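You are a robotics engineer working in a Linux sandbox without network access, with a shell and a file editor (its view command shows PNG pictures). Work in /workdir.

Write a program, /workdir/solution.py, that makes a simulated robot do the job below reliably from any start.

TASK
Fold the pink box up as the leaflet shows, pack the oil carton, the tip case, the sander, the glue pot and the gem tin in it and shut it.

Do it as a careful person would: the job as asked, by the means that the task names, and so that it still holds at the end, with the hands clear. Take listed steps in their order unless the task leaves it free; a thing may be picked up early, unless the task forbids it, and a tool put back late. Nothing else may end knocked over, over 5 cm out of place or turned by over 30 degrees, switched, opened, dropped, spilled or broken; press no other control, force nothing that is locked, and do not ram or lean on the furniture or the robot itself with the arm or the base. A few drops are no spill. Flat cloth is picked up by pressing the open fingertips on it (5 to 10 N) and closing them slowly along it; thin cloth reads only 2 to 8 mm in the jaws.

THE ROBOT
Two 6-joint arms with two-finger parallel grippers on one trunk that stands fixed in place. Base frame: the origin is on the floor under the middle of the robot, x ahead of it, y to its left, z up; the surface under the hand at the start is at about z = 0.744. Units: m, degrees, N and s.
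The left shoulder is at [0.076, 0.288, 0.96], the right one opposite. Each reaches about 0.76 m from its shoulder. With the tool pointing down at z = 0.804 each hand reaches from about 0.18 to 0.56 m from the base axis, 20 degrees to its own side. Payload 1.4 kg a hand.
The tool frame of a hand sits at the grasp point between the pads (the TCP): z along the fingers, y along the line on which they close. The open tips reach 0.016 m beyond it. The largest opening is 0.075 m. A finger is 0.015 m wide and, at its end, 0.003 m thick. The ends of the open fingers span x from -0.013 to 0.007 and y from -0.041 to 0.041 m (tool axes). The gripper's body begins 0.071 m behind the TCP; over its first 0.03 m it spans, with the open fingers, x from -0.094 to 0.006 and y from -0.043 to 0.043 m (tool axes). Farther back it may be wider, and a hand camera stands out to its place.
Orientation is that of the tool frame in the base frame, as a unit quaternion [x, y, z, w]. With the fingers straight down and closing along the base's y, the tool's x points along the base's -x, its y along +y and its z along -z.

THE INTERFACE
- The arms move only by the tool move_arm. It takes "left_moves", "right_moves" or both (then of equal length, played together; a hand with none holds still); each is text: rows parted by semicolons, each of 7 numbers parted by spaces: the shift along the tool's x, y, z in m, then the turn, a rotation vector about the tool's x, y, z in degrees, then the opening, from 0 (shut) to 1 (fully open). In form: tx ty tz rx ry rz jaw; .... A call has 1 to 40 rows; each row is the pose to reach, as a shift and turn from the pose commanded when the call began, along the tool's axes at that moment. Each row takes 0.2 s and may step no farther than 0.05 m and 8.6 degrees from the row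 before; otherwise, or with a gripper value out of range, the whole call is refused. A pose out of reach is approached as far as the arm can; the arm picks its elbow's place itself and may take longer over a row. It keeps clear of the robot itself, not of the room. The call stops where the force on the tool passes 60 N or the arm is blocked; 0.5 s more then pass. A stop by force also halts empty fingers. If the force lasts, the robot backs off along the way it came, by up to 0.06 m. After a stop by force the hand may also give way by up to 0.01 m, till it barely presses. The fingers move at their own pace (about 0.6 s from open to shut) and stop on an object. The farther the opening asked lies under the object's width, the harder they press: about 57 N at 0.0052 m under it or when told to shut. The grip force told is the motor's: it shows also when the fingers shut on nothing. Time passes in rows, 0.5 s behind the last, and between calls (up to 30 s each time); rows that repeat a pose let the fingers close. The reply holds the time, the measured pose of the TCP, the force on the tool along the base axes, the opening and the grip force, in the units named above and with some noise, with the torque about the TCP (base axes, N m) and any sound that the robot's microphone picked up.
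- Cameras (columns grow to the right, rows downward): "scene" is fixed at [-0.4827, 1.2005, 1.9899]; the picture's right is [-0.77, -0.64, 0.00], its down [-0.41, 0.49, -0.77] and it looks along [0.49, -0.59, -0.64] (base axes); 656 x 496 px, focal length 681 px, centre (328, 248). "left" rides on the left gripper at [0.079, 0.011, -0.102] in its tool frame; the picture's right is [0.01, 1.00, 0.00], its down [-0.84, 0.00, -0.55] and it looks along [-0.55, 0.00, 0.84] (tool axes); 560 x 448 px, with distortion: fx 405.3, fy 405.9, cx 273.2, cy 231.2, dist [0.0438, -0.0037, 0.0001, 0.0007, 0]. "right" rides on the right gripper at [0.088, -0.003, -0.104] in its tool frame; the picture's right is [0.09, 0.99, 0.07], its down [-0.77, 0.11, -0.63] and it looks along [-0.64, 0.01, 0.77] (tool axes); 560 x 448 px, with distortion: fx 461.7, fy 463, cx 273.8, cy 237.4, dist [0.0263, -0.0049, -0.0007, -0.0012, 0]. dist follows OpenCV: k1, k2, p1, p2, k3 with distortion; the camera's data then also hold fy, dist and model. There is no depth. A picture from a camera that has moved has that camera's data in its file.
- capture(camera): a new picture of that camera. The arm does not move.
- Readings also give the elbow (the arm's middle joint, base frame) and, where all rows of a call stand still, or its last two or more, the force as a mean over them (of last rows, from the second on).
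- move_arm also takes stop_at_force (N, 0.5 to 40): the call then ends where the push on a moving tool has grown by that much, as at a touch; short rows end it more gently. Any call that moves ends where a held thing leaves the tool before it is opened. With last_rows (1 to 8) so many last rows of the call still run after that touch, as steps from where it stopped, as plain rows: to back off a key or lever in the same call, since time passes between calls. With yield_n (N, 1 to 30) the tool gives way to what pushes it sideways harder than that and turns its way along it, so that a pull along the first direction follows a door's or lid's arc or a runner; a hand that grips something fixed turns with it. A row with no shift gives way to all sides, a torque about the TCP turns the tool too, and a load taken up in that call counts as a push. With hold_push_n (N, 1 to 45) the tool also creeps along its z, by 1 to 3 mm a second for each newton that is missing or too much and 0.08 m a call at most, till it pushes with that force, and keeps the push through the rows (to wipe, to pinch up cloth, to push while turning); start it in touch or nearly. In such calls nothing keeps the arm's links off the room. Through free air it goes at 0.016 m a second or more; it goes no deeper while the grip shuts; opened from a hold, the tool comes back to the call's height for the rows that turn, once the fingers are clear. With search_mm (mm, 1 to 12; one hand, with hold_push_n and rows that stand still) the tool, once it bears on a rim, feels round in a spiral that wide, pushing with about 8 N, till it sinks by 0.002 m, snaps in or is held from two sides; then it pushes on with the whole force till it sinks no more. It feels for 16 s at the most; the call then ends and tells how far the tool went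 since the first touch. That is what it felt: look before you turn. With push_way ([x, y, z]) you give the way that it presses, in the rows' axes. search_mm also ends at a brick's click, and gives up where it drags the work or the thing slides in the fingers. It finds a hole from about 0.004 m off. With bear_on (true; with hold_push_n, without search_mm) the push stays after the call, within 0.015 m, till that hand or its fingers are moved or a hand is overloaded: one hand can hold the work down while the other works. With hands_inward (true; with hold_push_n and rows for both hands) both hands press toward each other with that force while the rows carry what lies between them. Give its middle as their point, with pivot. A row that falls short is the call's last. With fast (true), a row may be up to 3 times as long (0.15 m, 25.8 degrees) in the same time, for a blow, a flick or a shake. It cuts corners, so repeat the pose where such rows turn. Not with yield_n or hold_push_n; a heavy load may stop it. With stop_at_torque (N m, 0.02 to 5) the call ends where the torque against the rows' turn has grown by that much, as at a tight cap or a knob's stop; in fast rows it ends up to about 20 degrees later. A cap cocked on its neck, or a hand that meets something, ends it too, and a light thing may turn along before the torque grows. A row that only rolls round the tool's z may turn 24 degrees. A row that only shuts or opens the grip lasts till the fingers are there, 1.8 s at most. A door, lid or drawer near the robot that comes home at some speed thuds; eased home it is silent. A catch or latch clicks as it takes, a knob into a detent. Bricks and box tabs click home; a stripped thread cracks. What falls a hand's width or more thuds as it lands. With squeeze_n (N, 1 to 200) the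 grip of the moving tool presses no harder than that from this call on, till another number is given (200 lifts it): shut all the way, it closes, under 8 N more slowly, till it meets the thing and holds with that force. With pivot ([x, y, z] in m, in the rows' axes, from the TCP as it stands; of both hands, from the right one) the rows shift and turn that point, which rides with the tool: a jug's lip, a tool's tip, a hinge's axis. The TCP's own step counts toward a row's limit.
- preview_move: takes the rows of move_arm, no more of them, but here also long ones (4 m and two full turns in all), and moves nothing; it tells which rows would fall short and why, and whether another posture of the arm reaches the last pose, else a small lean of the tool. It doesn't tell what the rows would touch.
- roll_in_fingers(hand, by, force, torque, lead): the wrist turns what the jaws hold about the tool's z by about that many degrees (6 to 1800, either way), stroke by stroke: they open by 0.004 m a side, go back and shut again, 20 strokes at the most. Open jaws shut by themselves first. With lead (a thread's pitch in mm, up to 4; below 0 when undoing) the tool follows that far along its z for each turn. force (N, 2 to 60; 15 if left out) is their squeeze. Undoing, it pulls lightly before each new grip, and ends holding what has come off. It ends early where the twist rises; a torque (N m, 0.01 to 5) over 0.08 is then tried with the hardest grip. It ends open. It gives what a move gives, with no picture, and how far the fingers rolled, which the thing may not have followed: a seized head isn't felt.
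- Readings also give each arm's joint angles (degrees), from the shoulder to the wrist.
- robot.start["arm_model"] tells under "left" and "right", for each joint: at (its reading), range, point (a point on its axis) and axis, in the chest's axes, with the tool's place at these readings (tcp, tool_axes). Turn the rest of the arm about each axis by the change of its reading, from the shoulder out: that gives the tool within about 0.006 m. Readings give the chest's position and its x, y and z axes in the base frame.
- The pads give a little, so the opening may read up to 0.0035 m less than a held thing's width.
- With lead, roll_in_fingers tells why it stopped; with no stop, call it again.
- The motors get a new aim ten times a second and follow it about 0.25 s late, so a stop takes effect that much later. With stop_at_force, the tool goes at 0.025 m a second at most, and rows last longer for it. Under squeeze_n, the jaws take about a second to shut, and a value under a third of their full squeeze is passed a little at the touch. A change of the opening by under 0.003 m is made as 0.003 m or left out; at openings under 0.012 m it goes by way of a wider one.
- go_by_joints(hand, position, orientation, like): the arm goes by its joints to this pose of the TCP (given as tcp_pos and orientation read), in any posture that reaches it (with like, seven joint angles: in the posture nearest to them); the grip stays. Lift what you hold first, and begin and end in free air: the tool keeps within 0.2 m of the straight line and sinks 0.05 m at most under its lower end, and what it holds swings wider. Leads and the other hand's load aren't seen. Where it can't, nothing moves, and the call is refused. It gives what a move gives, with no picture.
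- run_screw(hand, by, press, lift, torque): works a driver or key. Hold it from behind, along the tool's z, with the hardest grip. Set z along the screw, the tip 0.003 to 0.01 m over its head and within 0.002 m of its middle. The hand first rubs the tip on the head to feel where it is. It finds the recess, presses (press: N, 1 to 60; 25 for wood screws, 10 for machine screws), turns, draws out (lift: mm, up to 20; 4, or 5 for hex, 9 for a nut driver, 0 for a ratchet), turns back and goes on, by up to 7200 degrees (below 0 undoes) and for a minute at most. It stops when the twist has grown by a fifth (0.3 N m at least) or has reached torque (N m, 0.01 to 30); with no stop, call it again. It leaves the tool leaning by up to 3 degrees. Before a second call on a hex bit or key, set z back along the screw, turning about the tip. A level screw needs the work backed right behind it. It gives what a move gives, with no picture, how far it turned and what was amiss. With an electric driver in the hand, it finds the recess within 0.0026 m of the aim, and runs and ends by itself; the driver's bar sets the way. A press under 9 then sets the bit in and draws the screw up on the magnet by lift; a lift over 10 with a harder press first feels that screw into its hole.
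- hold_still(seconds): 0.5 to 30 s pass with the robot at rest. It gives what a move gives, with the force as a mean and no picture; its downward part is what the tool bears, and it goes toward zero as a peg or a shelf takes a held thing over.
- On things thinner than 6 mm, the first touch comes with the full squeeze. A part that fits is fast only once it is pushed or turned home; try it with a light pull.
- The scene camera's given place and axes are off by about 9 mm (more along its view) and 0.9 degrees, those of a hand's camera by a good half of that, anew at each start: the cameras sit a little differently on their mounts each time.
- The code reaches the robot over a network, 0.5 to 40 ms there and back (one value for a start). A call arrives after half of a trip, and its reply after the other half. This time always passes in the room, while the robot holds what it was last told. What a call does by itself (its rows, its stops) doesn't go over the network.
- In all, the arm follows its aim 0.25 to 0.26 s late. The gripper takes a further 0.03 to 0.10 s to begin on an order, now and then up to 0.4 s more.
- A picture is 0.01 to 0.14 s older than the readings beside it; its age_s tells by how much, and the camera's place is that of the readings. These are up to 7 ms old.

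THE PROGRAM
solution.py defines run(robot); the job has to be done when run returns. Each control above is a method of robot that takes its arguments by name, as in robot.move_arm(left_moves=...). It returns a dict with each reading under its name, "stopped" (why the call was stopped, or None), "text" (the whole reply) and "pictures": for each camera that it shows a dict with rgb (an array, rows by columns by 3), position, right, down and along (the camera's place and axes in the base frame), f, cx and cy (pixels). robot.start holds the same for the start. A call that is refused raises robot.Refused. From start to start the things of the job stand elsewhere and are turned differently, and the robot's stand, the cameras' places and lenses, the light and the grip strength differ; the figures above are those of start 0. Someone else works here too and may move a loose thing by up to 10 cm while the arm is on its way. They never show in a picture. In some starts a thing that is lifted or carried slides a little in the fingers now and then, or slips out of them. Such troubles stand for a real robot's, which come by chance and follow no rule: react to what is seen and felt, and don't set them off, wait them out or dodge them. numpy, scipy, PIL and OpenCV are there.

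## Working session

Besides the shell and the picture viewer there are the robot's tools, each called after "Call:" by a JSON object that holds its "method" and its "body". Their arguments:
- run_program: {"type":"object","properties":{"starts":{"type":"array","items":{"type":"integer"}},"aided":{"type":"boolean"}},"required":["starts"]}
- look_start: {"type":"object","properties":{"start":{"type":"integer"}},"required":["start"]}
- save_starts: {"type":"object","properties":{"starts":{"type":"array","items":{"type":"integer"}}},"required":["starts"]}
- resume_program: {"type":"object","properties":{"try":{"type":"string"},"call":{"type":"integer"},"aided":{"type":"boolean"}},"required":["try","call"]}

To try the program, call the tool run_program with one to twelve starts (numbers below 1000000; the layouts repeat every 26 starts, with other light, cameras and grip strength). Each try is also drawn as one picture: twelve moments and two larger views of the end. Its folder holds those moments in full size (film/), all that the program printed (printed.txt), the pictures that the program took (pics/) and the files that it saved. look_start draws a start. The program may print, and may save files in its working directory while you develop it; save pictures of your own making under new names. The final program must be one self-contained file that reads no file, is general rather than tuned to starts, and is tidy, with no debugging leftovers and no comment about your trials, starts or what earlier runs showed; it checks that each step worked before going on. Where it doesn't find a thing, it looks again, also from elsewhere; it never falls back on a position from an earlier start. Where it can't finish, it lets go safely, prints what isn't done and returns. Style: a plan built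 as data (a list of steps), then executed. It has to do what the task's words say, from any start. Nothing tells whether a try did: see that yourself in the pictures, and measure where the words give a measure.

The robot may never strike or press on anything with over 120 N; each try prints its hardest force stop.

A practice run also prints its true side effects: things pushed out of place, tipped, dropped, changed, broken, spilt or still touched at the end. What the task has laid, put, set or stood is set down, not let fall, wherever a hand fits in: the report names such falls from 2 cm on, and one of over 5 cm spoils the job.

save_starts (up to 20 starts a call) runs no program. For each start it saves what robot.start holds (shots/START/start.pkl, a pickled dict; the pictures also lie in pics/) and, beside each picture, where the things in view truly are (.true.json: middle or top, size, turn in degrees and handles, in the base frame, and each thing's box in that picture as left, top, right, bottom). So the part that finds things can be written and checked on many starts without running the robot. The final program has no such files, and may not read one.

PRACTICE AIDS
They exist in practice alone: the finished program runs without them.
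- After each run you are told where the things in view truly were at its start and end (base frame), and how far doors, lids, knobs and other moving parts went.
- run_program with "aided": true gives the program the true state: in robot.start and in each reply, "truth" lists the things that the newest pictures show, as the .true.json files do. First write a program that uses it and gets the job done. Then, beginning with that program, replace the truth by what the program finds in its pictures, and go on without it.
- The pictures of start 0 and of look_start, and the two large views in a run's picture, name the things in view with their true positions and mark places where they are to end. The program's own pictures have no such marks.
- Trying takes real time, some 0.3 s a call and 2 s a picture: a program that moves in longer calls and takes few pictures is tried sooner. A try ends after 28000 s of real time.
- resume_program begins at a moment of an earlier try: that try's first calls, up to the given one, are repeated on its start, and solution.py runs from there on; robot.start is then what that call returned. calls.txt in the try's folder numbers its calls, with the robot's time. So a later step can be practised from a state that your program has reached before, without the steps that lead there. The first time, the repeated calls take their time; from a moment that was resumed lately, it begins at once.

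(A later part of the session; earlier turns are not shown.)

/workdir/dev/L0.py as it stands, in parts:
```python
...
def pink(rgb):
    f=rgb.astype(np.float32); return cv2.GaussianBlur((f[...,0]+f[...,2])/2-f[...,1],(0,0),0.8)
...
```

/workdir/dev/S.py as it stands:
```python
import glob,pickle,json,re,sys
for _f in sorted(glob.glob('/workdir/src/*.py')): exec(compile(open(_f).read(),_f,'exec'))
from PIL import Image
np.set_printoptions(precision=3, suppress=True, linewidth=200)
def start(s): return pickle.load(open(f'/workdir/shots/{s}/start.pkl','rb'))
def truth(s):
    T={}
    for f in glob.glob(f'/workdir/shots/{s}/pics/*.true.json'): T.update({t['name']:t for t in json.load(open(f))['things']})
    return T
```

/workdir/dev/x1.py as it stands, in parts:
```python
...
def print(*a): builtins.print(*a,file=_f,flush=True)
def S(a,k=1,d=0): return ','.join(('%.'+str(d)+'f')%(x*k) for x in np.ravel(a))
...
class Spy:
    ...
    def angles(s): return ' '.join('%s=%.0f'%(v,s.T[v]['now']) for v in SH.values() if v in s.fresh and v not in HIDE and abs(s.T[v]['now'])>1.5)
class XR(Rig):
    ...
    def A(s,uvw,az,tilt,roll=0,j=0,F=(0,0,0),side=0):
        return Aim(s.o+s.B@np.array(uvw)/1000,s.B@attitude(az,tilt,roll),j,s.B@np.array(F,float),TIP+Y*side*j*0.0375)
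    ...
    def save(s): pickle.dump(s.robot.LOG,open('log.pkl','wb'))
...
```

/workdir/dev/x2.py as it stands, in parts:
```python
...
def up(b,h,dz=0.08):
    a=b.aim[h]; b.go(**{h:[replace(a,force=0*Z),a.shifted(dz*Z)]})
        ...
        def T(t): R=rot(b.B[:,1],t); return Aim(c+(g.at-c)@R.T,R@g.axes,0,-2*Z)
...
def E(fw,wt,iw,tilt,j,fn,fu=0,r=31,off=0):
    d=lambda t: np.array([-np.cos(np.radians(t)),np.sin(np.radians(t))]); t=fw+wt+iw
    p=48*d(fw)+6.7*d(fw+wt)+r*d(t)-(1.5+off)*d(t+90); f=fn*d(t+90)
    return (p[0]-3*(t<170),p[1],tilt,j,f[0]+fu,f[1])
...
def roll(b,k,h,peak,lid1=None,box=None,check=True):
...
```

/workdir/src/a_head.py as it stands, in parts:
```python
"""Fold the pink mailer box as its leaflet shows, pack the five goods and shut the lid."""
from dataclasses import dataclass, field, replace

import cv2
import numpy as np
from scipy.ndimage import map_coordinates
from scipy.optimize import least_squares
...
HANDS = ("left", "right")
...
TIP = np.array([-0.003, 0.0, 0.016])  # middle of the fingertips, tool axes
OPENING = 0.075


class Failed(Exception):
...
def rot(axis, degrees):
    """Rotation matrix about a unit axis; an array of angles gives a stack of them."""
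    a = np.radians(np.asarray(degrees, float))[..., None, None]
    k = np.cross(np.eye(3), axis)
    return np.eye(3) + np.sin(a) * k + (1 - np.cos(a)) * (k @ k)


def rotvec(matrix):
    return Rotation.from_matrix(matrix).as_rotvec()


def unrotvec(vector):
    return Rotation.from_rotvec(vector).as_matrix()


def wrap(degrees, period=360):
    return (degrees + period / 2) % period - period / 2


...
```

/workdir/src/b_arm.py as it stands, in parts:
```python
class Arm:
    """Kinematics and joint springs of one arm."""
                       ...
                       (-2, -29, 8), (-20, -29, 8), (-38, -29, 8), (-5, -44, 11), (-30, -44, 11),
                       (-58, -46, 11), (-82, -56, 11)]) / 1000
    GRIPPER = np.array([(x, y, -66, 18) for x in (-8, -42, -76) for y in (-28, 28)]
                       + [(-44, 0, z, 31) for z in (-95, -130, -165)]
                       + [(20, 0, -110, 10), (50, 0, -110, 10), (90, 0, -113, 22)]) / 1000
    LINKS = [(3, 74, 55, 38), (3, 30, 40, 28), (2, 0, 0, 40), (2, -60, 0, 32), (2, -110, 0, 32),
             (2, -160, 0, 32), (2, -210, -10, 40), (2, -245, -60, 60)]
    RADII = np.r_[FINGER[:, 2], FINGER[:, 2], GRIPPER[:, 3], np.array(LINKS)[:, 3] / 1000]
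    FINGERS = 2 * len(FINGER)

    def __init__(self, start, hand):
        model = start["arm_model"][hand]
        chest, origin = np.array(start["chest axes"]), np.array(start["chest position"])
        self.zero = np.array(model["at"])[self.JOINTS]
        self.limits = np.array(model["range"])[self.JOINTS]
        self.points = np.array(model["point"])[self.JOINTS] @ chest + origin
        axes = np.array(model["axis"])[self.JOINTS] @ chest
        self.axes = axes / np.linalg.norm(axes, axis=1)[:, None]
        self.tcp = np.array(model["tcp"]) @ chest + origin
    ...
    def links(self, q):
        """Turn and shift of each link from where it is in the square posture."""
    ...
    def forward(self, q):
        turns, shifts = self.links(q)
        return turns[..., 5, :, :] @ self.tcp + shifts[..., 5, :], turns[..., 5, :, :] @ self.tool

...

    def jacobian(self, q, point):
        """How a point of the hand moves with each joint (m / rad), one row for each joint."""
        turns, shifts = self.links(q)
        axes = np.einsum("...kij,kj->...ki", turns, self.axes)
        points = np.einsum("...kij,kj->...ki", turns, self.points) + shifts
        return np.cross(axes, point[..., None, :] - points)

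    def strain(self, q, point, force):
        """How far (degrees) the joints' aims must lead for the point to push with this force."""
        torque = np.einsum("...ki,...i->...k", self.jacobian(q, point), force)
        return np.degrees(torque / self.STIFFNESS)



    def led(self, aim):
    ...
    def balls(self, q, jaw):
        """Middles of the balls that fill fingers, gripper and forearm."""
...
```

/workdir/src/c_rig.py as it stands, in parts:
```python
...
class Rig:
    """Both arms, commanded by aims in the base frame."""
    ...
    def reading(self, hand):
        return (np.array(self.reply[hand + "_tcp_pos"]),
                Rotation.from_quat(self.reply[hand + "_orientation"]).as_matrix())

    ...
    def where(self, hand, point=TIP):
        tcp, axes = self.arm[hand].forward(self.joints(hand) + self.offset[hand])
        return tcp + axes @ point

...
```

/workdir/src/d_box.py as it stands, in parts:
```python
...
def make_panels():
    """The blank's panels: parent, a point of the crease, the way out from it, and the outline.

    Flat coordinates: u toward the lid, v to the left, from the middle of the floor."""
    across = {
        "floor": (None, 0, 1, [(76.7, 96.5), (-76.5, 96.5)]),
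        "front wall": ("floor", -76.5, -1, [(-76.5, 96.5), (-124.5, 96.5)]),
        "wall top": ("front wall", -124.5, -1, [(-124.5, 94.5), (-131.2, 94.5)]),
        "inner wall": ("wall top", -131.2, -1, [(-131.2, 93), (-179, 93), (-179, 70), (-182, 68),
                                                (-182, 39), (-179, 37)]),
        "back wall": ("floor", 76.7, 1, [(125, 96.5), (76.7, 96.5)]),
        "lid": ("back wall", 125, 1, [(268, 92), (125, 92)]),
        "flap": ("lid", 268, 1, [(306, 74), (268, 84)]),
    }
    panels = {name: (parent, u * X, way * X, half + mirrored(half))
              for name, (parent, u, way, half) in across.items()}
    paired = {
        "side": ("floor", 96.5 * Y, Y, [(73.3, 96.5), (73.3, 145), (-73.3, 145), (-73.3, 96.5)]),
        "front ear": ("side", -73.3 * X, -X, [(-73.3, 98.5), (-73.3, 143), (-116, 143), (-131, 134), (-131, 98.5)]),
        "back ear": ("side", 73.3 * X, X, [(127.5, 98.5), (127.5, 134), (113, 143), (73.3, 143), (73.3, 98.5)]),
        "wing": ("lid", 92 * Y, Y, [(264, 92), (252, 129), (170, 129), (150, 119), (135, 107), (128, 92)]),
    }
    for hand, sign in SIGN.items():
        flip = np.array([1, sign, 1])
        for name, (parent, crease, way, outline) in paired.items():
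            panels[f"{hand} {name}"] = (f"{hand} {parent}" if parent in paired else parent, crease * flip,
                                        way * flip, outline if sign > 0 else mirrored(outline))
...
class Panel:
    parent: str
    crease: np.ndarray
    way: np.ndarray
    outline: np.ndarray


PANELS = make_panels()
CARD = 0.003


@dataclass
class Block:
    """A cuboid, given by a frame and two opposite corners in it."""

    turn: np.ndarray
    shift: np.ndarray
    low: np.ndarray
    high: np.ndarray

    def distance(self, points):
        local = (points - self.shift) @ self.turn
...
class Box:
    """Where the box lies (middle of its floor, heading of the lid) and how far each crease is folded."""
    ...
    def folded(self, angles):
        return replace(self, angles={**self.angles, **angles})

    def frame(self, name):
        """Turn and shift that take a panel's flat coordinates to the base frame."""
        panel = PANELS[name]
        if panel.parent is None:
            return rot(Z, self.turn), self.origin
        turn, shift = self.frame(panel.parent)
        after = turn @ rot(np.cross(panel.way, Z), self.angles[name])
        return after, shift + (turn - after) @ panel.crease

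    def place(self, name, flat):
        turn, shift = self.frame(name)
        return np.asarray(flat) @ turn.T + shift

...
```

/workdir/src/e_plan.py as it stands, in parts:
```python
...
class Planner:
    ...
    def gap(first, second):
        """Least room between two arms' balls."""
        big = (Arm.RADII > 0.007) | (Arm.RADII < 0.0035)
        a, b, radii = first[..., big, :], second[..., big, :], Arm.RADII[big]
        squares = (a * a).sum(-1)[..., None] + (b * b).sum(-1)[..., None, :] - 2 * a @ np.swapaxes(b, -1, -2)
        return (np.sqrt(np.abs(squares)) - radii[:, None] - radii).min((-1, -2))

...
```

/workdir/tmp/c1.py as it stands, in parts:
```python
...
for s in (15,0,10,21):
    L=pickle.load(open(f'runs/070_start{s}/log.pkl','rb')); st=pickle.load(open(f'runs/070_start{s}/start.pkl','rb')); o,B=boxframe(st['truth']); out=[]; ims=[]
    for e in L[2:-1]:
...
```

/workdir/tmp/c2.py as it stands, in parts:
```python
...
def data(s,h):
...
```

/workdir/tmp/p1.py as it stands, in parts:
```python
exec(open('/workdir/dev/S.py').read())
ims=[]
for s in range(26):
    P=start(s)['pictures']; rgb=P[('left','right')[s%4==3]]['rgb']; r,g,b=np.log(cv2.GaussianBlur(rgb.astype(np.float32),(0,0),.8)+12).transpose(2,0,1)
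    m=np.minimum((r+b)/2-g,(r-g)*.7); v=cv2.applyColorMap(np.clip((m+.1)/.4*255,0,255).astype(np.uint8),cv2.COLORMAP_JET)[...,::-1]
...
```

View /workdir/tmp/a.png

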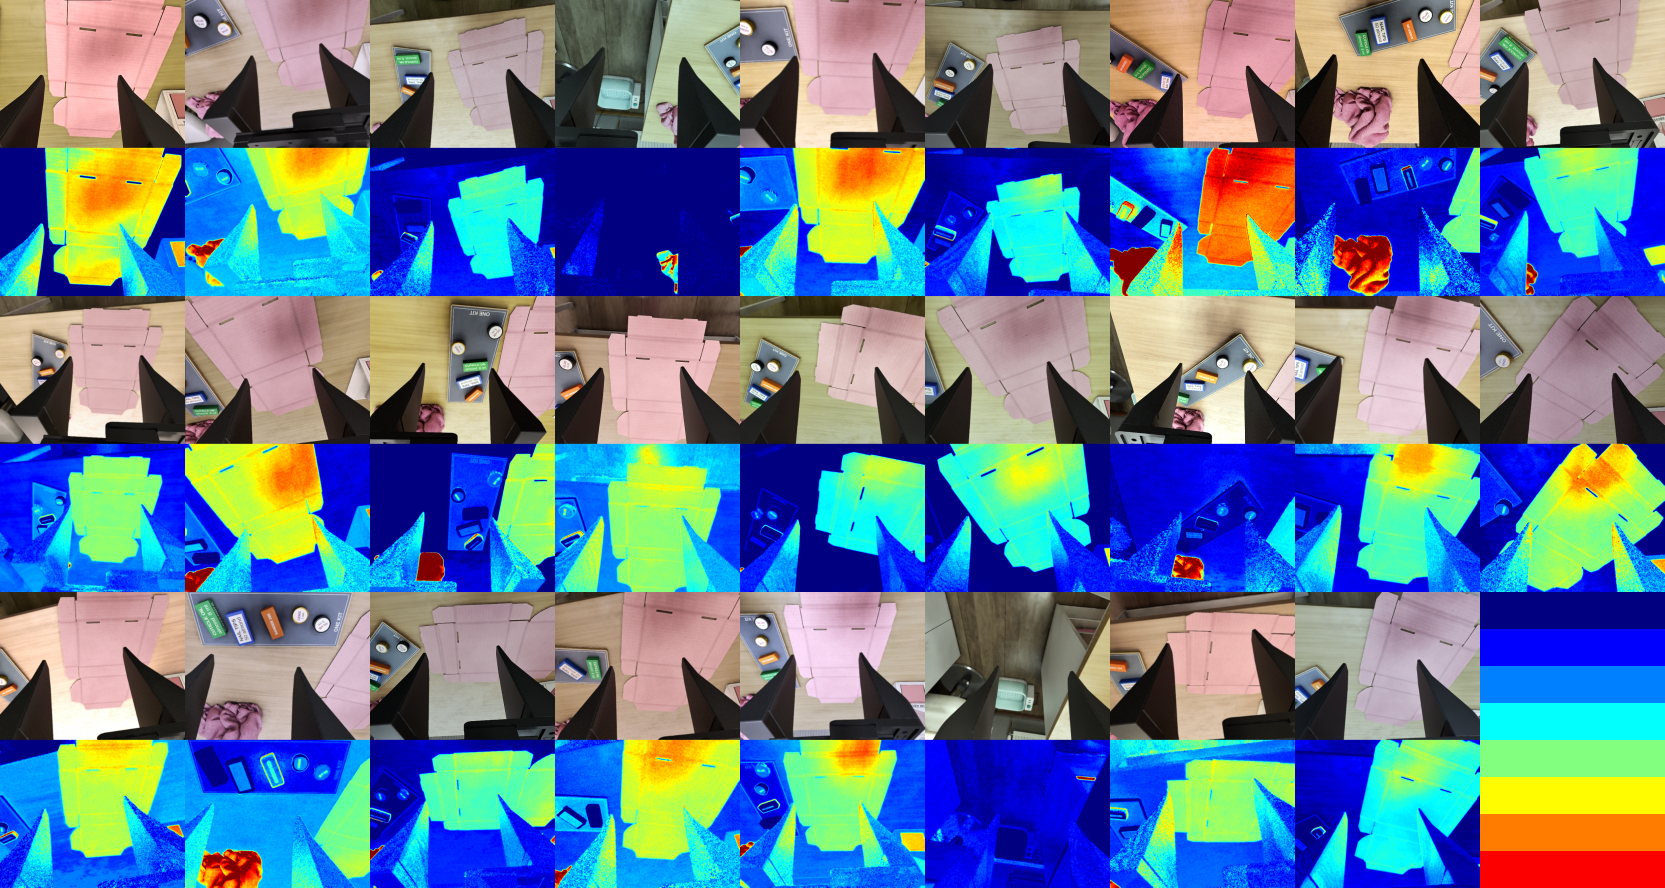

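```bash
cd /workdir; python3 - <<'EOF'
import re
p='src/a_head.py'; s=open(p).read()
s=s.replace("from dataclasses import dataclass, field, replace\n","from dataclasses import dataclass, field, replace\nfrom functools import cached_property\n")
s=s.replace('''def wrap(''','''def unit(vectors):
    return vectors / (np.linalg.norm(vectors, axis=-1, keepdims=True) + 1e-12)


def grid(*ranges):
    """Every combination of the ranges' values, as one flat array for each range."""
    return [values.ravel() for values in np.meshgrid(*ranges, indexing="ij")]


def wrap(''')
open(p,'w').write(s)
p='src/b_arm.py'; s=open(p).read()
s=s.replace('''    def jacobian(self, q, point):
        """How a point of the hand moves with each joint (m / rad), one row for each joint."""
        turns, shifts = self.links(q)
        axes = np.einsum("...kij,kj->...ki", turns, self.axes)
        points = np.einsum("...kij,kj->...ki", turns, self.points) + shifts
        return np.cross(axes, point[..., None, :] - points)
''','''    def hinges(self, q):
        """Axis of each joint and a point on it."""
        turns, shifts = self.links(q)
        return (np.einsum("...kij,kj->...ki", turns, self.axes),
                np.einsum("...kij,kj->...ki", turns, self.points) + shifts)
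''').replace('''        torque = np.einsum("...ki,...i->...k", self.jacobian(q, point), force)
        return np.degrees(torque / self.STIFFNESS)


''','''        axes, points = self.hinges(q)
        torque = np.einsum("...ki,...i->...k", np.cross(axes, point[..., None, :] - points), force)
        return np.degrees(torque / self.STIFFNESS)
''')
open(p,'w').write(s)
p='src/d_box.py'; s=open(p).read()
s=s.replace('''    outline: np.ndarray

''','''    outline: np.ndarray

    @cached_property
    def hinge(self):
        return np.cross(self.way, Z)

    @cached_property
    def border(self):
        """Points along the outline, and the way out of the panel at each."""
        points, ways = [], []
        for a, b in zip(self.outline, np.roll(self.outline, -1, 0)):
            count = int(np.linalg.norm(b - a) / 0.005)
            points += [a + (b - a) * (k + 0.5) / count for k in range(count)]
            ways += [unit(np.cross(b - a, Z))] * count
        return np.array(points), np.array(ways)

''',1)
a=s.index('    def frame(self, name):'); b=s.index('    def place(self')
s=s[:a]+'''    @cached_property
    def frames(self):
        """Turn and shift that take each panel's flat coordinates to the base frame."""
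        frames = {"floor": (rot(Z, self.turn), self.origin)}
        for name, panel in list(PANELS.items())[1:]:
            turn, shift = frames[panel.parent]
            after = turn @ cv2.Rodrigues(panel.hinge * np.radians(self.angles[name]))[0]
            frames[name] = after, shift + (turn - after) @ panel.crease
        return frames

    def frame(self, name):
        return self.frames[name]

    def nudged(self, by, names):
        """The box shifted along x and y, turned, and folded further at the named creases."""
        return Box(self.origin + [by[0], by[1], 0], self.turn + by[2],
                   {**self.angles, **{name: self.angles[name] + more for name, more in zip(names, by[3:])}})

'''+s[b:]
open(p,'w').write(s)
EOF
cat > src/f_view.py <<'EOF'


def lineage(name):
    return [name, *lineage(PANELS[name].parent)] if name else []


class View:
    """A picture freed of distortion, with its camera's pose and the arm's readings at that moment."""

    def __init__(self, camera, picture, q):
        self.camera, self.q = camera, q
        self.focal = np.array([picture["f"], picture.get("fy", picture["f"])])
        self.centre = np.array([picture["cx"], picture["cy"]])
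        matrix = np.vstack([np.c_[np.diag(self.focal), self.centre], Z])
        self.rgb = cv2.undistort(np.asarray(picture["rgb"], np.uint8), matrix, np.array(picture.get("dist", [0.0] * 5)))
        self.logs = np.log(cv2.GaussianBlur(self.rgb.astype(np.float32), (0, 0), 0.8) + 12)
        red, green, blue = self.logs.transpose(2, 0, 1)
        self.pink = np.minimum((red + blue) / 2 - green, 0.7 * (red - green) + 0.02)
        self.free = np.zeros(self.pink.shape, np.uint8)  # 1 where no part of the robot is in the way
        self.free[5:-5, 5:-5] = 1
        self.place = self.axes = self.card = None

    def depths(self, points):
        return (points - self.place) @ self.axes[:, 2]

    def pixels(self, points):
        local = (points - self.place) @ self.axes
        return local[..., :2] / np.maximum(local[..., 2:], 0.01) * self.focal + self.centre

    def on_level(self, pixels, height):
        """Where the rays of these pixels come to a height."""
        rays = ((pixels - self.centre) / self.focal) @ self.axes[:, :2].T + self.axes[:, 2]
        return self.place + rays * (height - self.place[2]) / np.minimum(rays[..., 2:], -0.01)

    @staticmethod
    def sample(image, pixels, order=0):
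        return map_coordinates(image, [pixels[..., 1], pixels[..., 0]], order=order)

    def hide(self, balls):
        """Leave out what an arm covers."""
        depths, middles, radii = self.depths(balls), self.pixels(balls), 1.15 * Arm.RADII + 0.003
        ring = rot(Z, np.arange(0, 360, 30))[:, :2, 0]
        for group in Arm.GROUPS:
            rims = [middles[k] + ring * self.focal * radii[k] / depths[k] for k in group if depths[k] > 1.5 * radii[k]]
            if rims:
                cv2.fillConvexPoly(self.free, cv2.convexHull(np.vstack(rims).astype(np.int32)), 0)

    def face(self, box, name):
        """Offset from a panel's middle plane to the face that this camera sees."""
        turn, shift = box.frame(name)
        return np.sign((self.place - shift) @ turn[:, 2]) * CARD / 2 * Z

    def render(self, box, shrink=1):
        """Picture of the box: each face bears its panel's number, cut edges and the room 0."""
        image, parts = np.zeros(np.array(self.pink.shape) // shrink, np.uint8), []
        for number, (name, panel) in enumerate(PANELS.items(), 1):
            face = self.face(box, name)
            corners = box.place(name, np.concatenate([panel.outline + face, panel.outline - face]))
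            covered = name == "floor" or "front ear" in name and box.angles["inner wall"] > 45
            parts.append((covered + np.linalg.norm(corners.mean(0) - self.place), number, corners))
        for _, number, corners in sorted(parts, reverse=True):
            corners = (((self.pixels(corners) + 0.5) / shrink - 0.5) * 16).astype(np.int32)
            cv2.fillConvexPoly(image, cv2.convexHull(corners), 0, shift=4)
            cv2.fillPoly(image, [corners[:len(corners) // 2]], number, shift=4)
        return image

    @cached_property
    def votes(self):
        return cv2.resize(self.card * self.free, None, fx=0.5, fy=0.5, interpolation=cv2.INTER_AREA)

    def agreement(self, box):
        """How many more of the pixels on the box's faces are pink than are not."""
        return self.votes[self.render(box, 2) > 0].sum()

    def edges(self, box):
        """The box's edge points that should show: panel names, flat coordinates, and normals in the picture."""
        image, found = self.render(box), []
        for number, (name, panel) in enumerate(PANELS.items(), 1):
            flat, out = panel.border[0] + self.face(box, name), panel.border[1]
            at, beyond, along = self.pixels(box.place(name, [flat, flat + out / 1000, flat + np.cross(out, Z) / 1000]))
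            normals = unit(along - at) @ [[0, 1], [-1, 0]]
            normals *= np.sign(((beyond - at) * normals).sum(1, keepdims=True))
            shows = (self.sample(image, at - 2 * normals) == number) & (self.sample(self.free, at) > 0)
            shows &= (self.sample(image, at + 1.5 * normals) == 0) | (self.sample(image, at + 2.5 * normals) == 0)
            found += [(name, flat[shows], normals[shows])] if shows.any() else []
        return found

    def nearest_edge(self, at, normals, reach):
        """How far along each normal (pixels) the pink ends; not a number where it doesn't."""
        steps = np.arange(-reach - 1.5, reach + 1.6, 0.5)
        line = at[:, None] + normals[:, None] * steps[:, None]
        card, free = self.sample(self.card, line, 1), self.sample(self.free, line)
        drop = (card[:, :-6] - card[:, 6:] + card[:, 2:-4] - card[:, 4:-2]) * free[:, :-6] * free[:, 6:]
        best = np.argmax(drop * np.exp(-0.7 * (steps[3:-3] / reach) ** 2), 1)
        return np.where(drop[np.arange(len(best)), best] > 0.6, steps[3:-3][best], np.nan)
EOF
cat > src/g_eyes.py <<'EOF'


def screws(axes, points):
    """Motions that turn about these axes, as shift of the origin and turn."""
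    return np.c_[np.cross(points, axes), axes]


class Eyes:
    """Takes pictures and fits the box to them. Each fit also improves what is known of the cameras.

    A camera's errors: six joint offsets (rad), shift (m) and turn (rad) on its mount, and the
    width (pixels) by which pink bleeds over an edge."""

    CAMERAS = (*HANDS, "scene")
    HAND_ERRORS = np.r_[0.015, 0.02, 0.02, 0.035, 0.035, 0.035, [0.004] * 3, [0.006] * 3, 0.5]
    SCENE_ERRORS = np.r_[[0.001] * 6, [0.008] * 3, [0.01] * 3, 0.5]
    JITTER = np.r_[0.0015, 0.002, 0.002, 0.004, 0.004, 0.004, [0.0003] * 3, [0.0005] * 3, 0.3]  # anew in each picture

    def __init__(self, rig):
        self.rig, self.mount = rig, {}
        for camera in self.CAMERAS:
            picture = rig.robot.start["pictures"][camera]
            place, axes = rig.reading(camera) if camera in HANDS else (np.zeros(3), np.eye(3))
            lens = unrotvec(rotvec(np.array([picture["right"], picture["down"], picture["along"]]).T))
            self.mount[camera] = (picture["position"] - place) @ axes, axes.T @ lens
        self.known = np.r_[np.zeros(39), TABLE]  # the cameras' errors, then the table's height
        self.weights = np.diag(np.r_[self.HAND_ERRORS, self.HAND_ERRORS, self.SCENE_ERRORS, 0.008] ** -2)
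        self.level = {}  # for each camera, the pinkness that parts card from table

    def errors(self, camera):
        return slice(13 * self.CAMERAS.index(camera), 13 * self.CAMERAS.index(camera) + 13)

    def seat(self, view, errors):
        """Give a view the pose that these errors mean; return the motion that each of them makes."""
        place, axes, joints = np.zeros(3), np.eye(3), np.zeros((6, 6))
        if view.camera in HANDS:
            arm, q = self.rig.arm[view.camera], view.q + np.degrees(errors[:6])
            (place, axes), joints = arm.forward(q), screws(*arm.hinges(q))
        shift, turn = self.mount[view.camera]
        view.place, view.axes = place + axes @ (shift + errors[6:9]), axes @ unrotvec(errors[9:12]) @ turn
        return np.vstack([joints, np.c_[axes.T, np.zeros((3, 3))], screws(axes.T, view.place)])

    def take(self, camera):
        rig = self.rig
        picture = rig.robot.capture(camera=camera)["pictures"][camera]
        view = View(camera, picture, rig.joints(camera) if camera in HANDS else None)
        self.seat(view, self.known[self.errors(camera)])
        for h in HANDS:
            view.hide(rig.arm[h].balls(rig.joints(h) + rig.offset[h], rig.gap(h) / OPENING))
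        self.tint(view)
        return view

    def tint(self, view):
        """Mark a view's pixels from 1 for card to -1 for anything else."""
        level = self.level.get(view.camera)
        if level is None:
            x, y = grid(np.arange(0.3, 0.8, 0.01), np.arange(-0.4, 0.5, 0.01))
            pixels = view.pixels(np.c_[x, y, np.full(len(x), self.known[-1])])
            values = view.sample(view.pink, pixels)[view.sample(view.free, pixels) > 0]
            level = np.percentile(values, 20) + 0.06 if len(values) else 0.06
        view.card = np.clip((view.pink - level) / 0.06, -1, 1).astype(np.float32)

    def learn_levels(self, views, box):
        for camera in {view.camera for view in views}:
            inside, outside = [], []
            for view in (view for view in views if view.camera == camera):
                near = cv2.blur((view.render(box) > 0).astype(np.float32), (9, 9))
                around = cv2.dilate(near, np.ones((25, 25))) > 0.01
                inside += list(view.pink[(near > 0.99) & (view.free > 0)][::7])
                outside += list(view.pink[around & (near < 0.01) & (view.free > 0)][::3])
            if min(len(inside), len(outside)) > 200:
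                self.level[camera] = 0.55 * np.percentile(inside, 25) + 0.45 * np.percentile(outside, 70)

    @staticmethod
    def search(views, box, names, scan=True):
        """Move the box and the named creases until its faces cover the most pink."""
        def best(boxes):
            return max(boxes, key=lambda b: sum(view.agreement(b) for view in views))

        steps = np.diag([0.002, 0.002, 1] + [2] * len(names))
        pairs = [steps[3 + k] - steps[3 + names.index(PANELS[name].parent)]
                 for k, name in enumerate(names) if PANELS[name].parent in names]
        for size in (8, 4, 2, 1):
            for name in names if scan and size > 2 else ():
                box = best([box] + [box.folded({name: angle}) for angle in range(0, 101, 10)])
            for _ in range(4):
                before = box
                for step in (*steps, *pairs):
                    tries = [box.nudged(sign * size * step, names) for sign in (1, -1)]
                    box = best([box] + [b for b in tries if all(-8 < b.angles[name] < 110 for name in names)])
                if box is before:
                    break
        return box

    def fit(self, views, box, names=(), reaches=(10, 6, 4, 3)):
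        """Lay the box's edges on those in the views. Returns it and the share of edge points that fit."""
        start = np.r_[self.known, np.zeros(3 + len(names) + 13 * len(views))]
        prior = block_diag(self.weights, np.diag(np.r_[0.02, 0.02, 5.0, [6] * len(names), np.tile(self.JITTER, len(views))] ** -2))
        state, own = start.copy(), 43 + len(names)

        def current():
            return replace(box, origin=np.r_[box.origin[:2], state[39] + CARD / 2]).nudged(state[40:own], names)

        for reach in reaches:
            now, rows, misses = current(), [np.zeros((0, len(state)))], [np.zeros(0)]
            creases = {n: screws([now.frame(n)[0] @ PANELS[n].hinge], now.place(n, PANELS[n].crease))[0] for n in names}
            for k, view in enumerate(views):
                lasting, passing = self.errors(view.camera), slice(own + 13 * k, own + 13 * k + 13)
                errors = state[lasting] + state[passing]
                motions = np.zeros((len(state), 7))
                motions[lasting] = motions[passing] = block_diag(-self.seat(view, errors), 1)
                motions[39:42, :3] = Z, X, Y
                motions[42, :6] = np.radians(screws([Z], now.origin))
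                for name, flat, normals in view.edges(now):
                    for i, crease in enumerate(names):
                        motions[43 + i, :6] = np.radians(creases[crease]) * (crease in lineage(name))
                    points = now.place(name, flat)
                    at = view.pixels(points)
                    slope = ((view.pixels(points[:, None] + 1e-4 * np.eye(3)) - at[:, None]) * normals[:, None]).sum(2) / 1e-4
                    rows.append(np.c_[slope, np.cross(points, slope), np.ones(len(at))] @ motions.T)
                    misses.append(view.nearest_edge(at + errors[12] * normals, normals, reach))
            rows, misses = np.vstack(rows), np.concatenate(misses)
            count, rows, misses = len(rows), rows[np.isfinite(misses)], misses[np.isfinite(misses)]
            step = np.zeros(len(state))
            for scale in (reach, reach / 2, reach / 3, reach / 4):
                trust = 3 / reach ** 2 / (1 + ((misses - rows @ step) / scale) ** 2)
                weights = prior + rows.T @ (trust[:, None] * rows)
                step = np.linalg.solve(weights, rows.T @ (trust * misses) + prior @ (start - state))
            state += step
        share = (np.abs(misses - rows @ step) < 1.5).sum() / max(count, 40)
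        if share > 0.6:
            self.known, self.weights = state[:40], np.linalg.inv(np.linalg.inv(weights)[:40, :40])
            self.rig.offset = {h: np.degrees(self.known[self.errors(h)][:6]) for h in HANDS}
        return current(), share
EOF
python3 - <<'EOF'
p='/workdir/src/a_head.py'; s=open(p).read()
s=s.replace("from scipy.ndimage","from scipy.linalg import block_diag\nfrom scipy.ndimage").replace("OPENING = 0.075\n","OPENING = 0.075\nTABLE = 0.744  # nominal height; the cameras measure it\n")
open(p,'w').write(s)
p='/workdir/src/b_arm.py'; s=open(p).read()
s=s.replace("    FINGERS = 2 * len(FINGER)\n","    FINGERS = 2 * len(FINGER)\n    GROUPS = np.split(np.arange(len(RADII)), [13, 26, 32, 35, 38, 41])  # balls that make one convex part\n")
open(p,'w').write(s)
EOF
cat > dev/V.py <<'EOF'
exec(open('/workdir/dev/S.py').read()); import time
class Replay:
    def __init__(s,run): s.L=pickle.load(open(run+'/log.pkl','rb')); s.start=pickle.load(open(run+'/start.pkl','rb')); s.rig=Rig(s); s.eyes=Eyes(s.rig)
    def capture(s,camera): return {'pictures':{camera:s.e['pic']}}
    def view(s,i): s.e=s.L[i]; s.rig.reply=s.e['read']; return s.eyes.take(s.e['h'])
def overlay(v,box):
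    im=v.rgb.copy(); im[v.free==0]=im[v.free==0]//2+np.array([0,60,0],np.uint8)
    for n,flat,nr in v.edges(box):
        at=v.pixels(box.place(n,flat)); m=v.nearest_edge(at,nr,3)
        for a,e in zip(at,m): cv2.circle(im,tuple(np.round(a).astype(int)),1,(0,0,255) if abs(e)<1.6 else (255,255,0),-1)
    return im
def mont(ims,cols,sc=1,out='/workdir/tmp/a.png'):
    ims=[cv2.resize(i,(int(560*sc),int(448*sc)),interpolation=cv2.INTER_AREA) for i in ims]; ims+=[0*ims[0]]*(-len(ims)%cols)
    Image.fromarray(np.vstack([np.hstack(ims[i:i+cols]) for i in range(0,len(ims),cols)])).save(out)
EOF
cat > tmp/v1.py <<'EOF'
exec(open('/workdir/dev/V.py').read()); ims=[]
for s in (15,0,10,21):
  for idx in ([2,3,4,5,18,19,20,21,0],[6,7,8,9,22,23,24,25,0],range(2,35)):
    R=Replay(f'runs/070_start{s}'); E=R.eyes; t=[t for t in R.start['truth'] if t['name']=='pink box'][0]; box=Box(np.array(t['centre'])+[.01,-.01,0],t['yaw']+93); t0=time.time()
    V=[R.view(i) for i in idx]; box,sh=E.fit(V,box,(),(40,30,20,12,8,5,3,3))
    print(s,(box.origin-t['centre'])*1000,'%.1f %.2f %.1fs'%(box.turn-90-t['yaw'],sh,time.time()-t0),*[np.round(np.r_[np.degrees(E.known[k:k+6]),E.known[k+6:k+9]*1000,E.known[k+12]],1) for k in (0,13)])
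  for v in (V[0],V[16]):
    p,ax=R.rig.arm[v.camera].forward(v.q+R.rig.offset[v.camera]); im=overlay(v,box); E.seat(v,E.known[E.errors(v.camera)])
    for sg in (1,-1):
        for P in ([.005,sg*.0375,.016],[.005,sg*.0375,-.01],[-.008,sg*.0375,.016]): cv2.circle(im,tuple(np.round(v.pixels(p+ax@P)).astype(int)),2,(0,255,255),-1)
    ims.append(im)
mont(ims,4,.8)
EOF
python3 tmp/v1.py | tr -s ' '
```

```text
15 [-3.706 -1.687 2.225] -0.4 0.60 0.7s [-0.5 -0. 0.1 1.1 -0.9 0.3 -4.5 0.3 -2.2 0.4] [ 0.9 -0.8 0.3 0.7 2.5 -1.1 0.8 2.5 -0.3 0.3]
15 [-1.244 -3.015 -0.92 ] 0.1 0.63 0.7s [-1.1 0.3 0. 0.6 -1.6 0.5 -4.4 1.1 0. 0.5] [ 0.5 -0.5 0.8 -0.3 2.5 -2.1 1.7 3.2 -2.2 0.3]
15 [-1.61 0.492 -2.837] 0.5 0.57 3.5s [0. 0. 0. 0. 0. 0. 0. 0. 0. 0.] [0. 0. 0. 0. 0. 0. 0. 0. 0. 0.]
0 [-7.226 -0.807 0.728] -0.0 0.53 0.6s [0. 0. 0. 0. 0. 0. 0. 0. 0. 0.] [0. 0. 0. 0. 0. 0. 0. 0. 0. 0.]
0 [-7.444 -3.879 1.22 ] -1.0 0.47 0.6s [0. 0. 0. 0. 0. 0. 0. 0. 0. 0.] [0. 0. 0. 0. 0. 0. 0. 0. 0. 0.]
0 [-8.458 -0.679 -1.319] -0.4 0.47 2.7s [0. 0. 0. 0. 0. 0. 0. 0. 0. 0.] [0. 0. 0. 0. 0. 0. 0. 0. 0. 0.]
10 [ 2.616 2.07 -1.962] 0.6 0.62 0.6s [ 0.7 -0.6 0.1 -0.4 3.1 -0. -1.3 0. 1.5 0.4] [-0.4 0.4 -0.2 -0.9 -1.6 -0.8 2.2 0.4 -3.7 0.2]
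10 [ 3.237 4.397 -2.554] 0.9 0.60 0.6s [0. 0. 0. 0. 0. 0. 0. 0. 0. 0.] [0. 0. 0. 0. 0. 0. 0. 0. 0. 0.]
10 [ 2.399 3.98 -5.513] 0.9 0.56 3.0s [0. 0. 0. 0. 0. 0. 0. 0. 0. 0.] [0. 0. 0. 0. 0. 0. 0. 0. 0. 0.]
21 [ 8.49 1.91 -0.984] 0.9 0.50 0.6s [0. 0. 0. 0. 0. 0. 0. 0. 0. 0.] [0. 0. 0. 0. 0. 0. 0. 0. 0. 0.]
21 [ 5.315 -1.765 1.594] 0.7 0.56 0.6s [0. 0. 0. 0. 0. 0. 0. 0. 0. 0.] [0. 0. 0. 0. 0. 0. 0. 0. 0. 0.]
21 [10.125 1.634 -1.129] 1.0 0.51 2.9s [0. 0. 0. 0. 0. 0. 0. 0. 0. 0.] [0. 0. 0. 0. 0. 0. 0. 0. 0. 0.]
```

View /workdir/tmp/a.png

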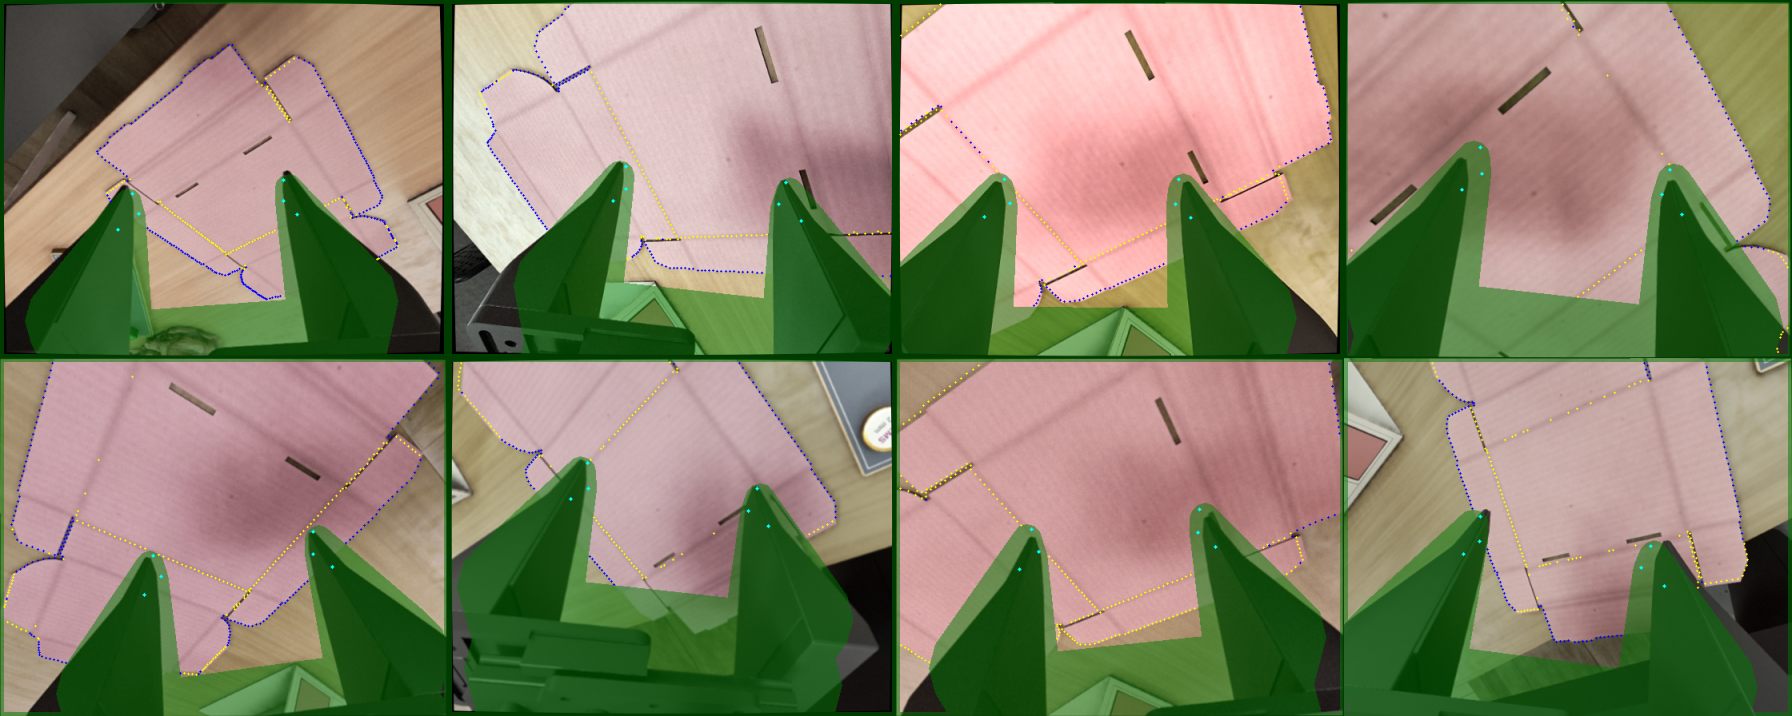

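```bash
cd /workdir; python3 - <<'EOF'
p='src/d_box.py'; s=open(p).read()
s=s.replace('''PANELS = make_panels()
CARD = 0.003
''','''def cut_edges(name):
    """Both ends of each of a panel's edges that is no crease, and the way out of the panel there."""
    ends = np.stack([PANELS[name].outline, np.roll(PANELS[name].outline, -1, 0)], 1)
    for other, panel in PANELS.items():
        if name in (other, panel.parent):
            ends = ends[np.abs((ends - panel.crease) @ panel.way).max(1) > 0.001]
    return ends, np.cross(ends[:, 1] - ends[:, 0], Z)


PANELS = make_panels()
CUTS = {name: cut_edges(name) for name in PANELS}
CARD = 0.003
''')
open(p,'w').write(s)
p='src/f_view.py'; s=open(p).read()
a=s.index('        image, parts = np.zeros'); b=s.index('    @cached_property\n    def votes')
s=s[:a]+'''        def remoteness(name):
            covered = name == "floor" or "front ear" in name and box.angles["inner wall"] > 45
            return covered + np.linalg.norm(box.place(name, PANELS[name].outline.mean(0)) - self.place)

        image = np.zeros(np.array(self.pink.shape) // shrink, np.uint8)
        for name in sorted(PANELS, key=remoteness, reverse=True):
            (turn, shift), face, (ends, out) = box.frame(name), self.face(box, name), CUTS[name]
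            ends = ends[(((self.place - shift) @ turn - ends[:, 0]) * out).sum(1) > 0]
            rims = np.concatenate([ends + face, ends[:, ::-1] - face], 1)
            for shapes, number in ((rims, 0), ([PANELS[name].outline + face], list(PANELS).index(name) + 1)):
                corners = (self.pixels(box.place(name, shapes)) + 0.5) / shrink - 0.5
                cv2.fillPoly(image, list((corners * 16).astype(np.int32)), number, shift=4)
        return image

'''+s[b:]
s=s.replace("        self.free[5:-5, 5:-5] = 1\n","        self.free[9:-9, 9:-9] = 1\n")
open(p,'w').write(s)
EOF
cat > tmp/v2.py <<'EOF'
exec(open('/workdir/dev/V.py').read()); ims=[]; D=[]
class F: 
    def capture(s,camera): return s.start
for s in range(26):
    f=F(); f.start=start(s); rig=Rig(f); E=Eyes(rig)
    for h in HANDS:
        v=E.take(h); v.place,v.axes=E.mount[h]; L=v.logs.mean(2)
        for sg in (1,-1):
            at,root=v.pixels(np.array([[.003,sg*.039,.016],[-.003,sg*.04,0]])); up=unit(at-root)
            a,c=np.meshgrid(np.arange(-28,28,.5),np.arange(-28,28,.5),indexing='ij'); px=at+a[...,None]*up+c[...,None]*(up@[[0,1],[-1,0]])
            w=np.exp(v.sample(L,px,1)); lo,hi=np.percentile(w,[3,60]); n,lab=cv2.connectedComponents((w<(lo+hi)/2).astype(np.uint8)); k=np.bincount(lab[0][lab[0]>0],minlength=1).argmax(); m=lab==k
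            top=np.where(m.sum(1)>=3)[0].max(); mid=np.where(m[top-6])[0]
            if k and top<108 and len(mid)<30 and hi>1.8*lo: D.append((v,sg,px[top,int(round(mid.mean()))],len(mid)))
def res(P): return np.concatenate([v.pixels(P*[1,sg,1])-p for v,sg,p,_ in D])
r=least_squares(res,np.array([.003,.039,.016]),x_scale=.001,loss='soft_l1',f_scale=10); print(len(D),r.x*1000,res(r.x).reshape(-1,2).std(0),np.abs(res(r.x)).max(),np.sqrt(np.diag(np.linalg.inv(r.jac.T@r.jac)))*9000,np.median([d[3] for d in D]))
print(np.array([np.r_[d[0].place*1000,np.degrees(np.arcsin(d[0].axes[0,2])),d[0].focal[0]] for d in D]).min(0),np.array([np.r_[d[0].place*1000,np.degrees(np.arcsin(d[0].axes[0,2])),d[0].focal[0]] for d in D]).max(0))
r=least_squares(lambda p:res(np.r_[p,.016]),np.array([.003,.039]),x_scale=.001,loss='soft_l1',f_scale=10); print(r.x*1000)
EOF
python3 tmp/v2.py; python3 tmp/v1.py | tr -s ' '
```

```text
98 [ 0.625 42.147 23.64 ] [9.927 8.078] 29.543737771381757 [3.767 1.926 5.798] 21.0
[  76.593  -15.579 -106.627  -42.607  360.6  ] [ 89.71   12.488 -99.843 -32.261 461.7  ]
[ 5.543 39.686]
15 [-3.644 -1.088 1.453] -0.5 0.73 0.6s [-0.6 -0. 0.3 1. -0.9 0.2 -4.3 0.3 -1.9 0.4] [ 0.9 -0.5 0.1 0.6 2.4 -1.2 0.7 2.4 0.1 -0.1]
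15 [-1.409 -2.276 -0.787] 0.1 0.79 0.6s [-1.3 0.6 -0.2 0.6 -1.6 0.3 -3.3 1.2 -0. 0.2] [ 0.6 -0.6 0.7 -0.3 2.5 -2. 1.7 3.2 -1.8 0.3]
15 [-1.909 0.399 -2.869] 0.5 0.73 3.1s [-1.1 0.6 0.2 0.7 -1.4 0.7 -2.9 0.5 1.2 0.4] [ 1. 0.1 0.2 -0.3 2.6 -2. 1.3 2.1 -1.2 0.2]
0 [-7.06 0.545 -1.937] -0.1 0.63 0.5s [-0.6 0.2 0.3 1.7 -0. 1.1 -1.7 -1.3 6.4 0.6] [ 0.7 0.7 0.1 0.9 1.5 -1.9 -0.6 2.3 7.4 0.6]
0 [-7.289 -3.917 1.121] -0.9 0.63 0.5s [-0.1 0.7 0. 1.4 0.1 0.8 -0.5 -1.8 2.8 0.8] [ 0.1 0.1 0.9 0.3 1.1 -1.9 0.8 1.2 6.5 0.2]
0 [-8.605 -0.473 -0.951] -0.4 0.60 2.7s [0. 0. 0. 0. 0. 0. 0. 0. 0. 0.] [0. 0. 0. 0. 0. 0. 0. 0. 0. 0.]
10 [ 3.23 2.069 -2.182] 0.5 0.75 0.6s [ 0.6 -0.3 0.1 -0.6 3.1 -0.2 -0.9 0.2 0.8 0.2] [-0.4 0.4 -0.2 -0.9 -1.6 -0.8 2.1 0.3 -3.3 0.2]
10 [ 3.905 4.476 -2.823] 0.8 0.72 0.6s [ 0.1 0.1 -0.1 -0.8 3.1 -0.3 -0.1 0.4 0.4 0.2] [-0.5 0.2 0.2 -1.4 -1.6 -1.1 0. 1.4 -4. 0.7]
10 [ 2.746 3.92 -5.727] 0.8 0.70 3.0s [ 0.5 0.1 0.7 -1.5 3.2 0. 0.7 1.4 0.2 0.5] [-0.4 0.5 0.2 -1.5 -1.8 -1. 1.8 2.2 -3.2 0.9]
21 [5.482 5.294 0.898] 0.5 0.63 0.6s [-2.1 -0.2 -0.1 -0.9 -1.1 1.4 3.9 1.1 2.2 -0.1] [ 0.9 -0.3 0.2 -2.9 1. 2.8 -4.3 -1.3 0.9 0.2]
21 [ 3.672 -1.213 2.686] 0.5 0.73 0.5s [-0.6 -0.8 0.5 -1.5 -1.1 2.7 2.6 -3.4 2.8 0. ] [ 0.5 -1. 0.7 -1.9 0.9 2.2 -4.8 -4. 0.1 0.1]
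21 [ 9.897 1.558 -0.892] 1.1 0.66 2.9s [-1.5 -0.1 0.2 -1.6 -0.9 2.5 2.5 -2. 2.9 0.1] [ 0.5 -0.1 0.2 -2.7 1.2 2. -4.5 -3.9 0.3 0. ]
```

```bash
cd /workdir; cat > tmp/c3.py <<'EOF'
__name__='x'; exec(open('/workdir/tmp/c2.py').read())
DD={(s,h):data(s,h) for s in (15,0,10,21) for h in HANDS}
def blocks(d,i):
    _,J,M,W,tau,q,_,ray=d
    return dict(base=np.c_[J*.03,M*[.003,.003,.003,.006,.006,.006],W*[.0005,.0005,.0005,.0001,.0001,.005]],shift=W[:,:3]*.005,tilt=W[:,3:]*.01,sag=J*tau*np.array([.003,.003,.003,.02,.02,.02]),bl=J*np.tanh(tau/.1)*.005,gain=J*np.radians(q-[0,30,80,30,90,0])*.01,f=np.r_[unit(ray),0,0,0][:,None]*.003,sin=np.c_[J*np.sin(np.radians(q)),J*np.cos(np.radians(q))]*.01,sin2=np.c_[J*np.sin(np.radians(2*q)),J*np.cos(np.radians(2*q))]*.004)
for ks in ([],['shift'],['tilt'],['shift','tilt'],['sag'],['bl'],['gain'],['f'],['sin'],['sin2'],['shift','tilt','sag'],['shift','tilt','gain'],['sag','gain']):
    ev=0;o=[];X_=[]
    for D in DD.values():
        y=np.concatenate([d[0]*w for d in D])/.8; A=np.vstack([np.hstack([blocks(d,i)[k] for k in ['base']+ks])*w[:,None] for i,d in enumerate(D)])/.8
        C=A@A.T+np.eye(len(y)); ev+=y@np.linalg.solve(C,y)+np.linalg.slogdet(C)[1]; r=np.linalg.solve(C,y).reshape(-1,6)*.8; o.append(np.sqrt((r[:,:3]**2).sum(1).mean())); X_.append((A.T@np.linalg.solve(C,y))[18:])
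    print(ks,'%.0f'%ev,np.round(o,1))
    if ks==['shift','tilt','sag']: print(np.round(X_,1))
EOF
python3 tmp/c3.py
```

```text
[] 1983 [1.6 1.7 2.4 1.9 1.6 2.3 2.  2.6]
['shift'] 1652 [1.2 1.6 1.8 1.5 1.5 2.  1.7 2.3]
['tilt'] 1716 [1.3 1.5 2.  1.5 1.4 2.3 1.5 2.4]
['shift', 'tilt'] 1547 [1.  1.5 1.6 1.5 1.2 2.  1.4 2.3]
['sag'] 1758 [1.2 1.6 2.1 1.8 1.2 1.9 1.4 2.2]
['bl'] 1907 [1.3 1.6 2.1 1.9 1.4 2.3 1.8 2.5]
['gain'] 1753 [1.1 1.6 1.9 1.6 1.2 2.  1.7 2. ]
['f'] 1979 [1.6 1.7 2.4 1.9 1.6 2.3 2.  2.6]
['sin'] 1744 [1.  1.6 1.8 1.4 1.1 1.9 1.7 1.9]
['sin2'] 1725 [0.9 1.6 1.9 1.4 1.1 1.9 1.7 1.9]
['shift', 'tilt', 'sag'] 1483 [0.7 1.4 1.3 1.3 0.9 1.8 1.  2.1]
[[ 1.3 -0.   0.7  0.5 -0.8 -0.3  0.   0.2  0.   0.7  0.6 -0.2]
 [-0.4 -0.3  0.9 -1.  -0.7 -0.   0.  -0.1 -0.2  0.3 -0.  -0. ]
 [ 1.8 -0.2  0.6  1.2 -0.7 -0.4  0.   0.2  1.2  0.5  0.5 -0.3]
 [ 0.9  0.6  1.8  0.3  0.1  0.4  0.   0.1  1.4  0.1  0.7 -0.3]
 [ 0.3 -0.3  1.3  0.2 -1.4 -0.1  0.   0.2  0.1  0.5  0.3 -0.1]
 [-1.  -0.8  0.9 -0.9 -0.  -0.3  0.   0.1  1.   0.3  0.3  0.5]
 [-0.4  0.7  0.7 -0.  -1.4 -0.3  0.   0.4  0.3  0.7  0.6  0. ]
 [-1.1  0.5 -0.7  0.6 -0.8 -1.1  0.   0.8 -0.4  0.3  0.7  0.4]]
['shift', 'tilt', 'gain'] 1531 [0.8 1.4 1.4 1.3 1.  1.9 1.  1.9]
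['sag', 'gain'] 1719 [1.1 1.6 1.9 1.5 1.2 1.8 1.2 2. ]
```

```bash
cd /workdir; cat > tmp/p2.py <<'EOF'
exec(open('/workdir/dev/V.py').read()); ims=[]
class F: 
    def capture(s,camera): return s.start
for s in range(26):
    f=F(); f.start=start(s); rig=Rig(f); E=Eyes(rig); v=E.take('scene'); c=v.pixels(np.array([.5,.2,.8])).astype(int); T=truth(s)
    if 'leaflet' in T and s<9: print(s,T['leaflet'])
    ims.append(cv2.resize(cv2.getRectSubPix(v.rgb,(330,240),(float(c[0]),float(c[1]))),None,fx=.8,fy=.8,interpolation=cv2.INTER_AREA))
ims+=[0*ims[0]]*2
Image.fromarray(np.vstack([np.hstack(ims[i:i+7]) for i in range(0,28,7)])).save('tmp/a.png')
EOF
python3 tmp/p2.py | cut -c1-250
```

```text
(no output)
```

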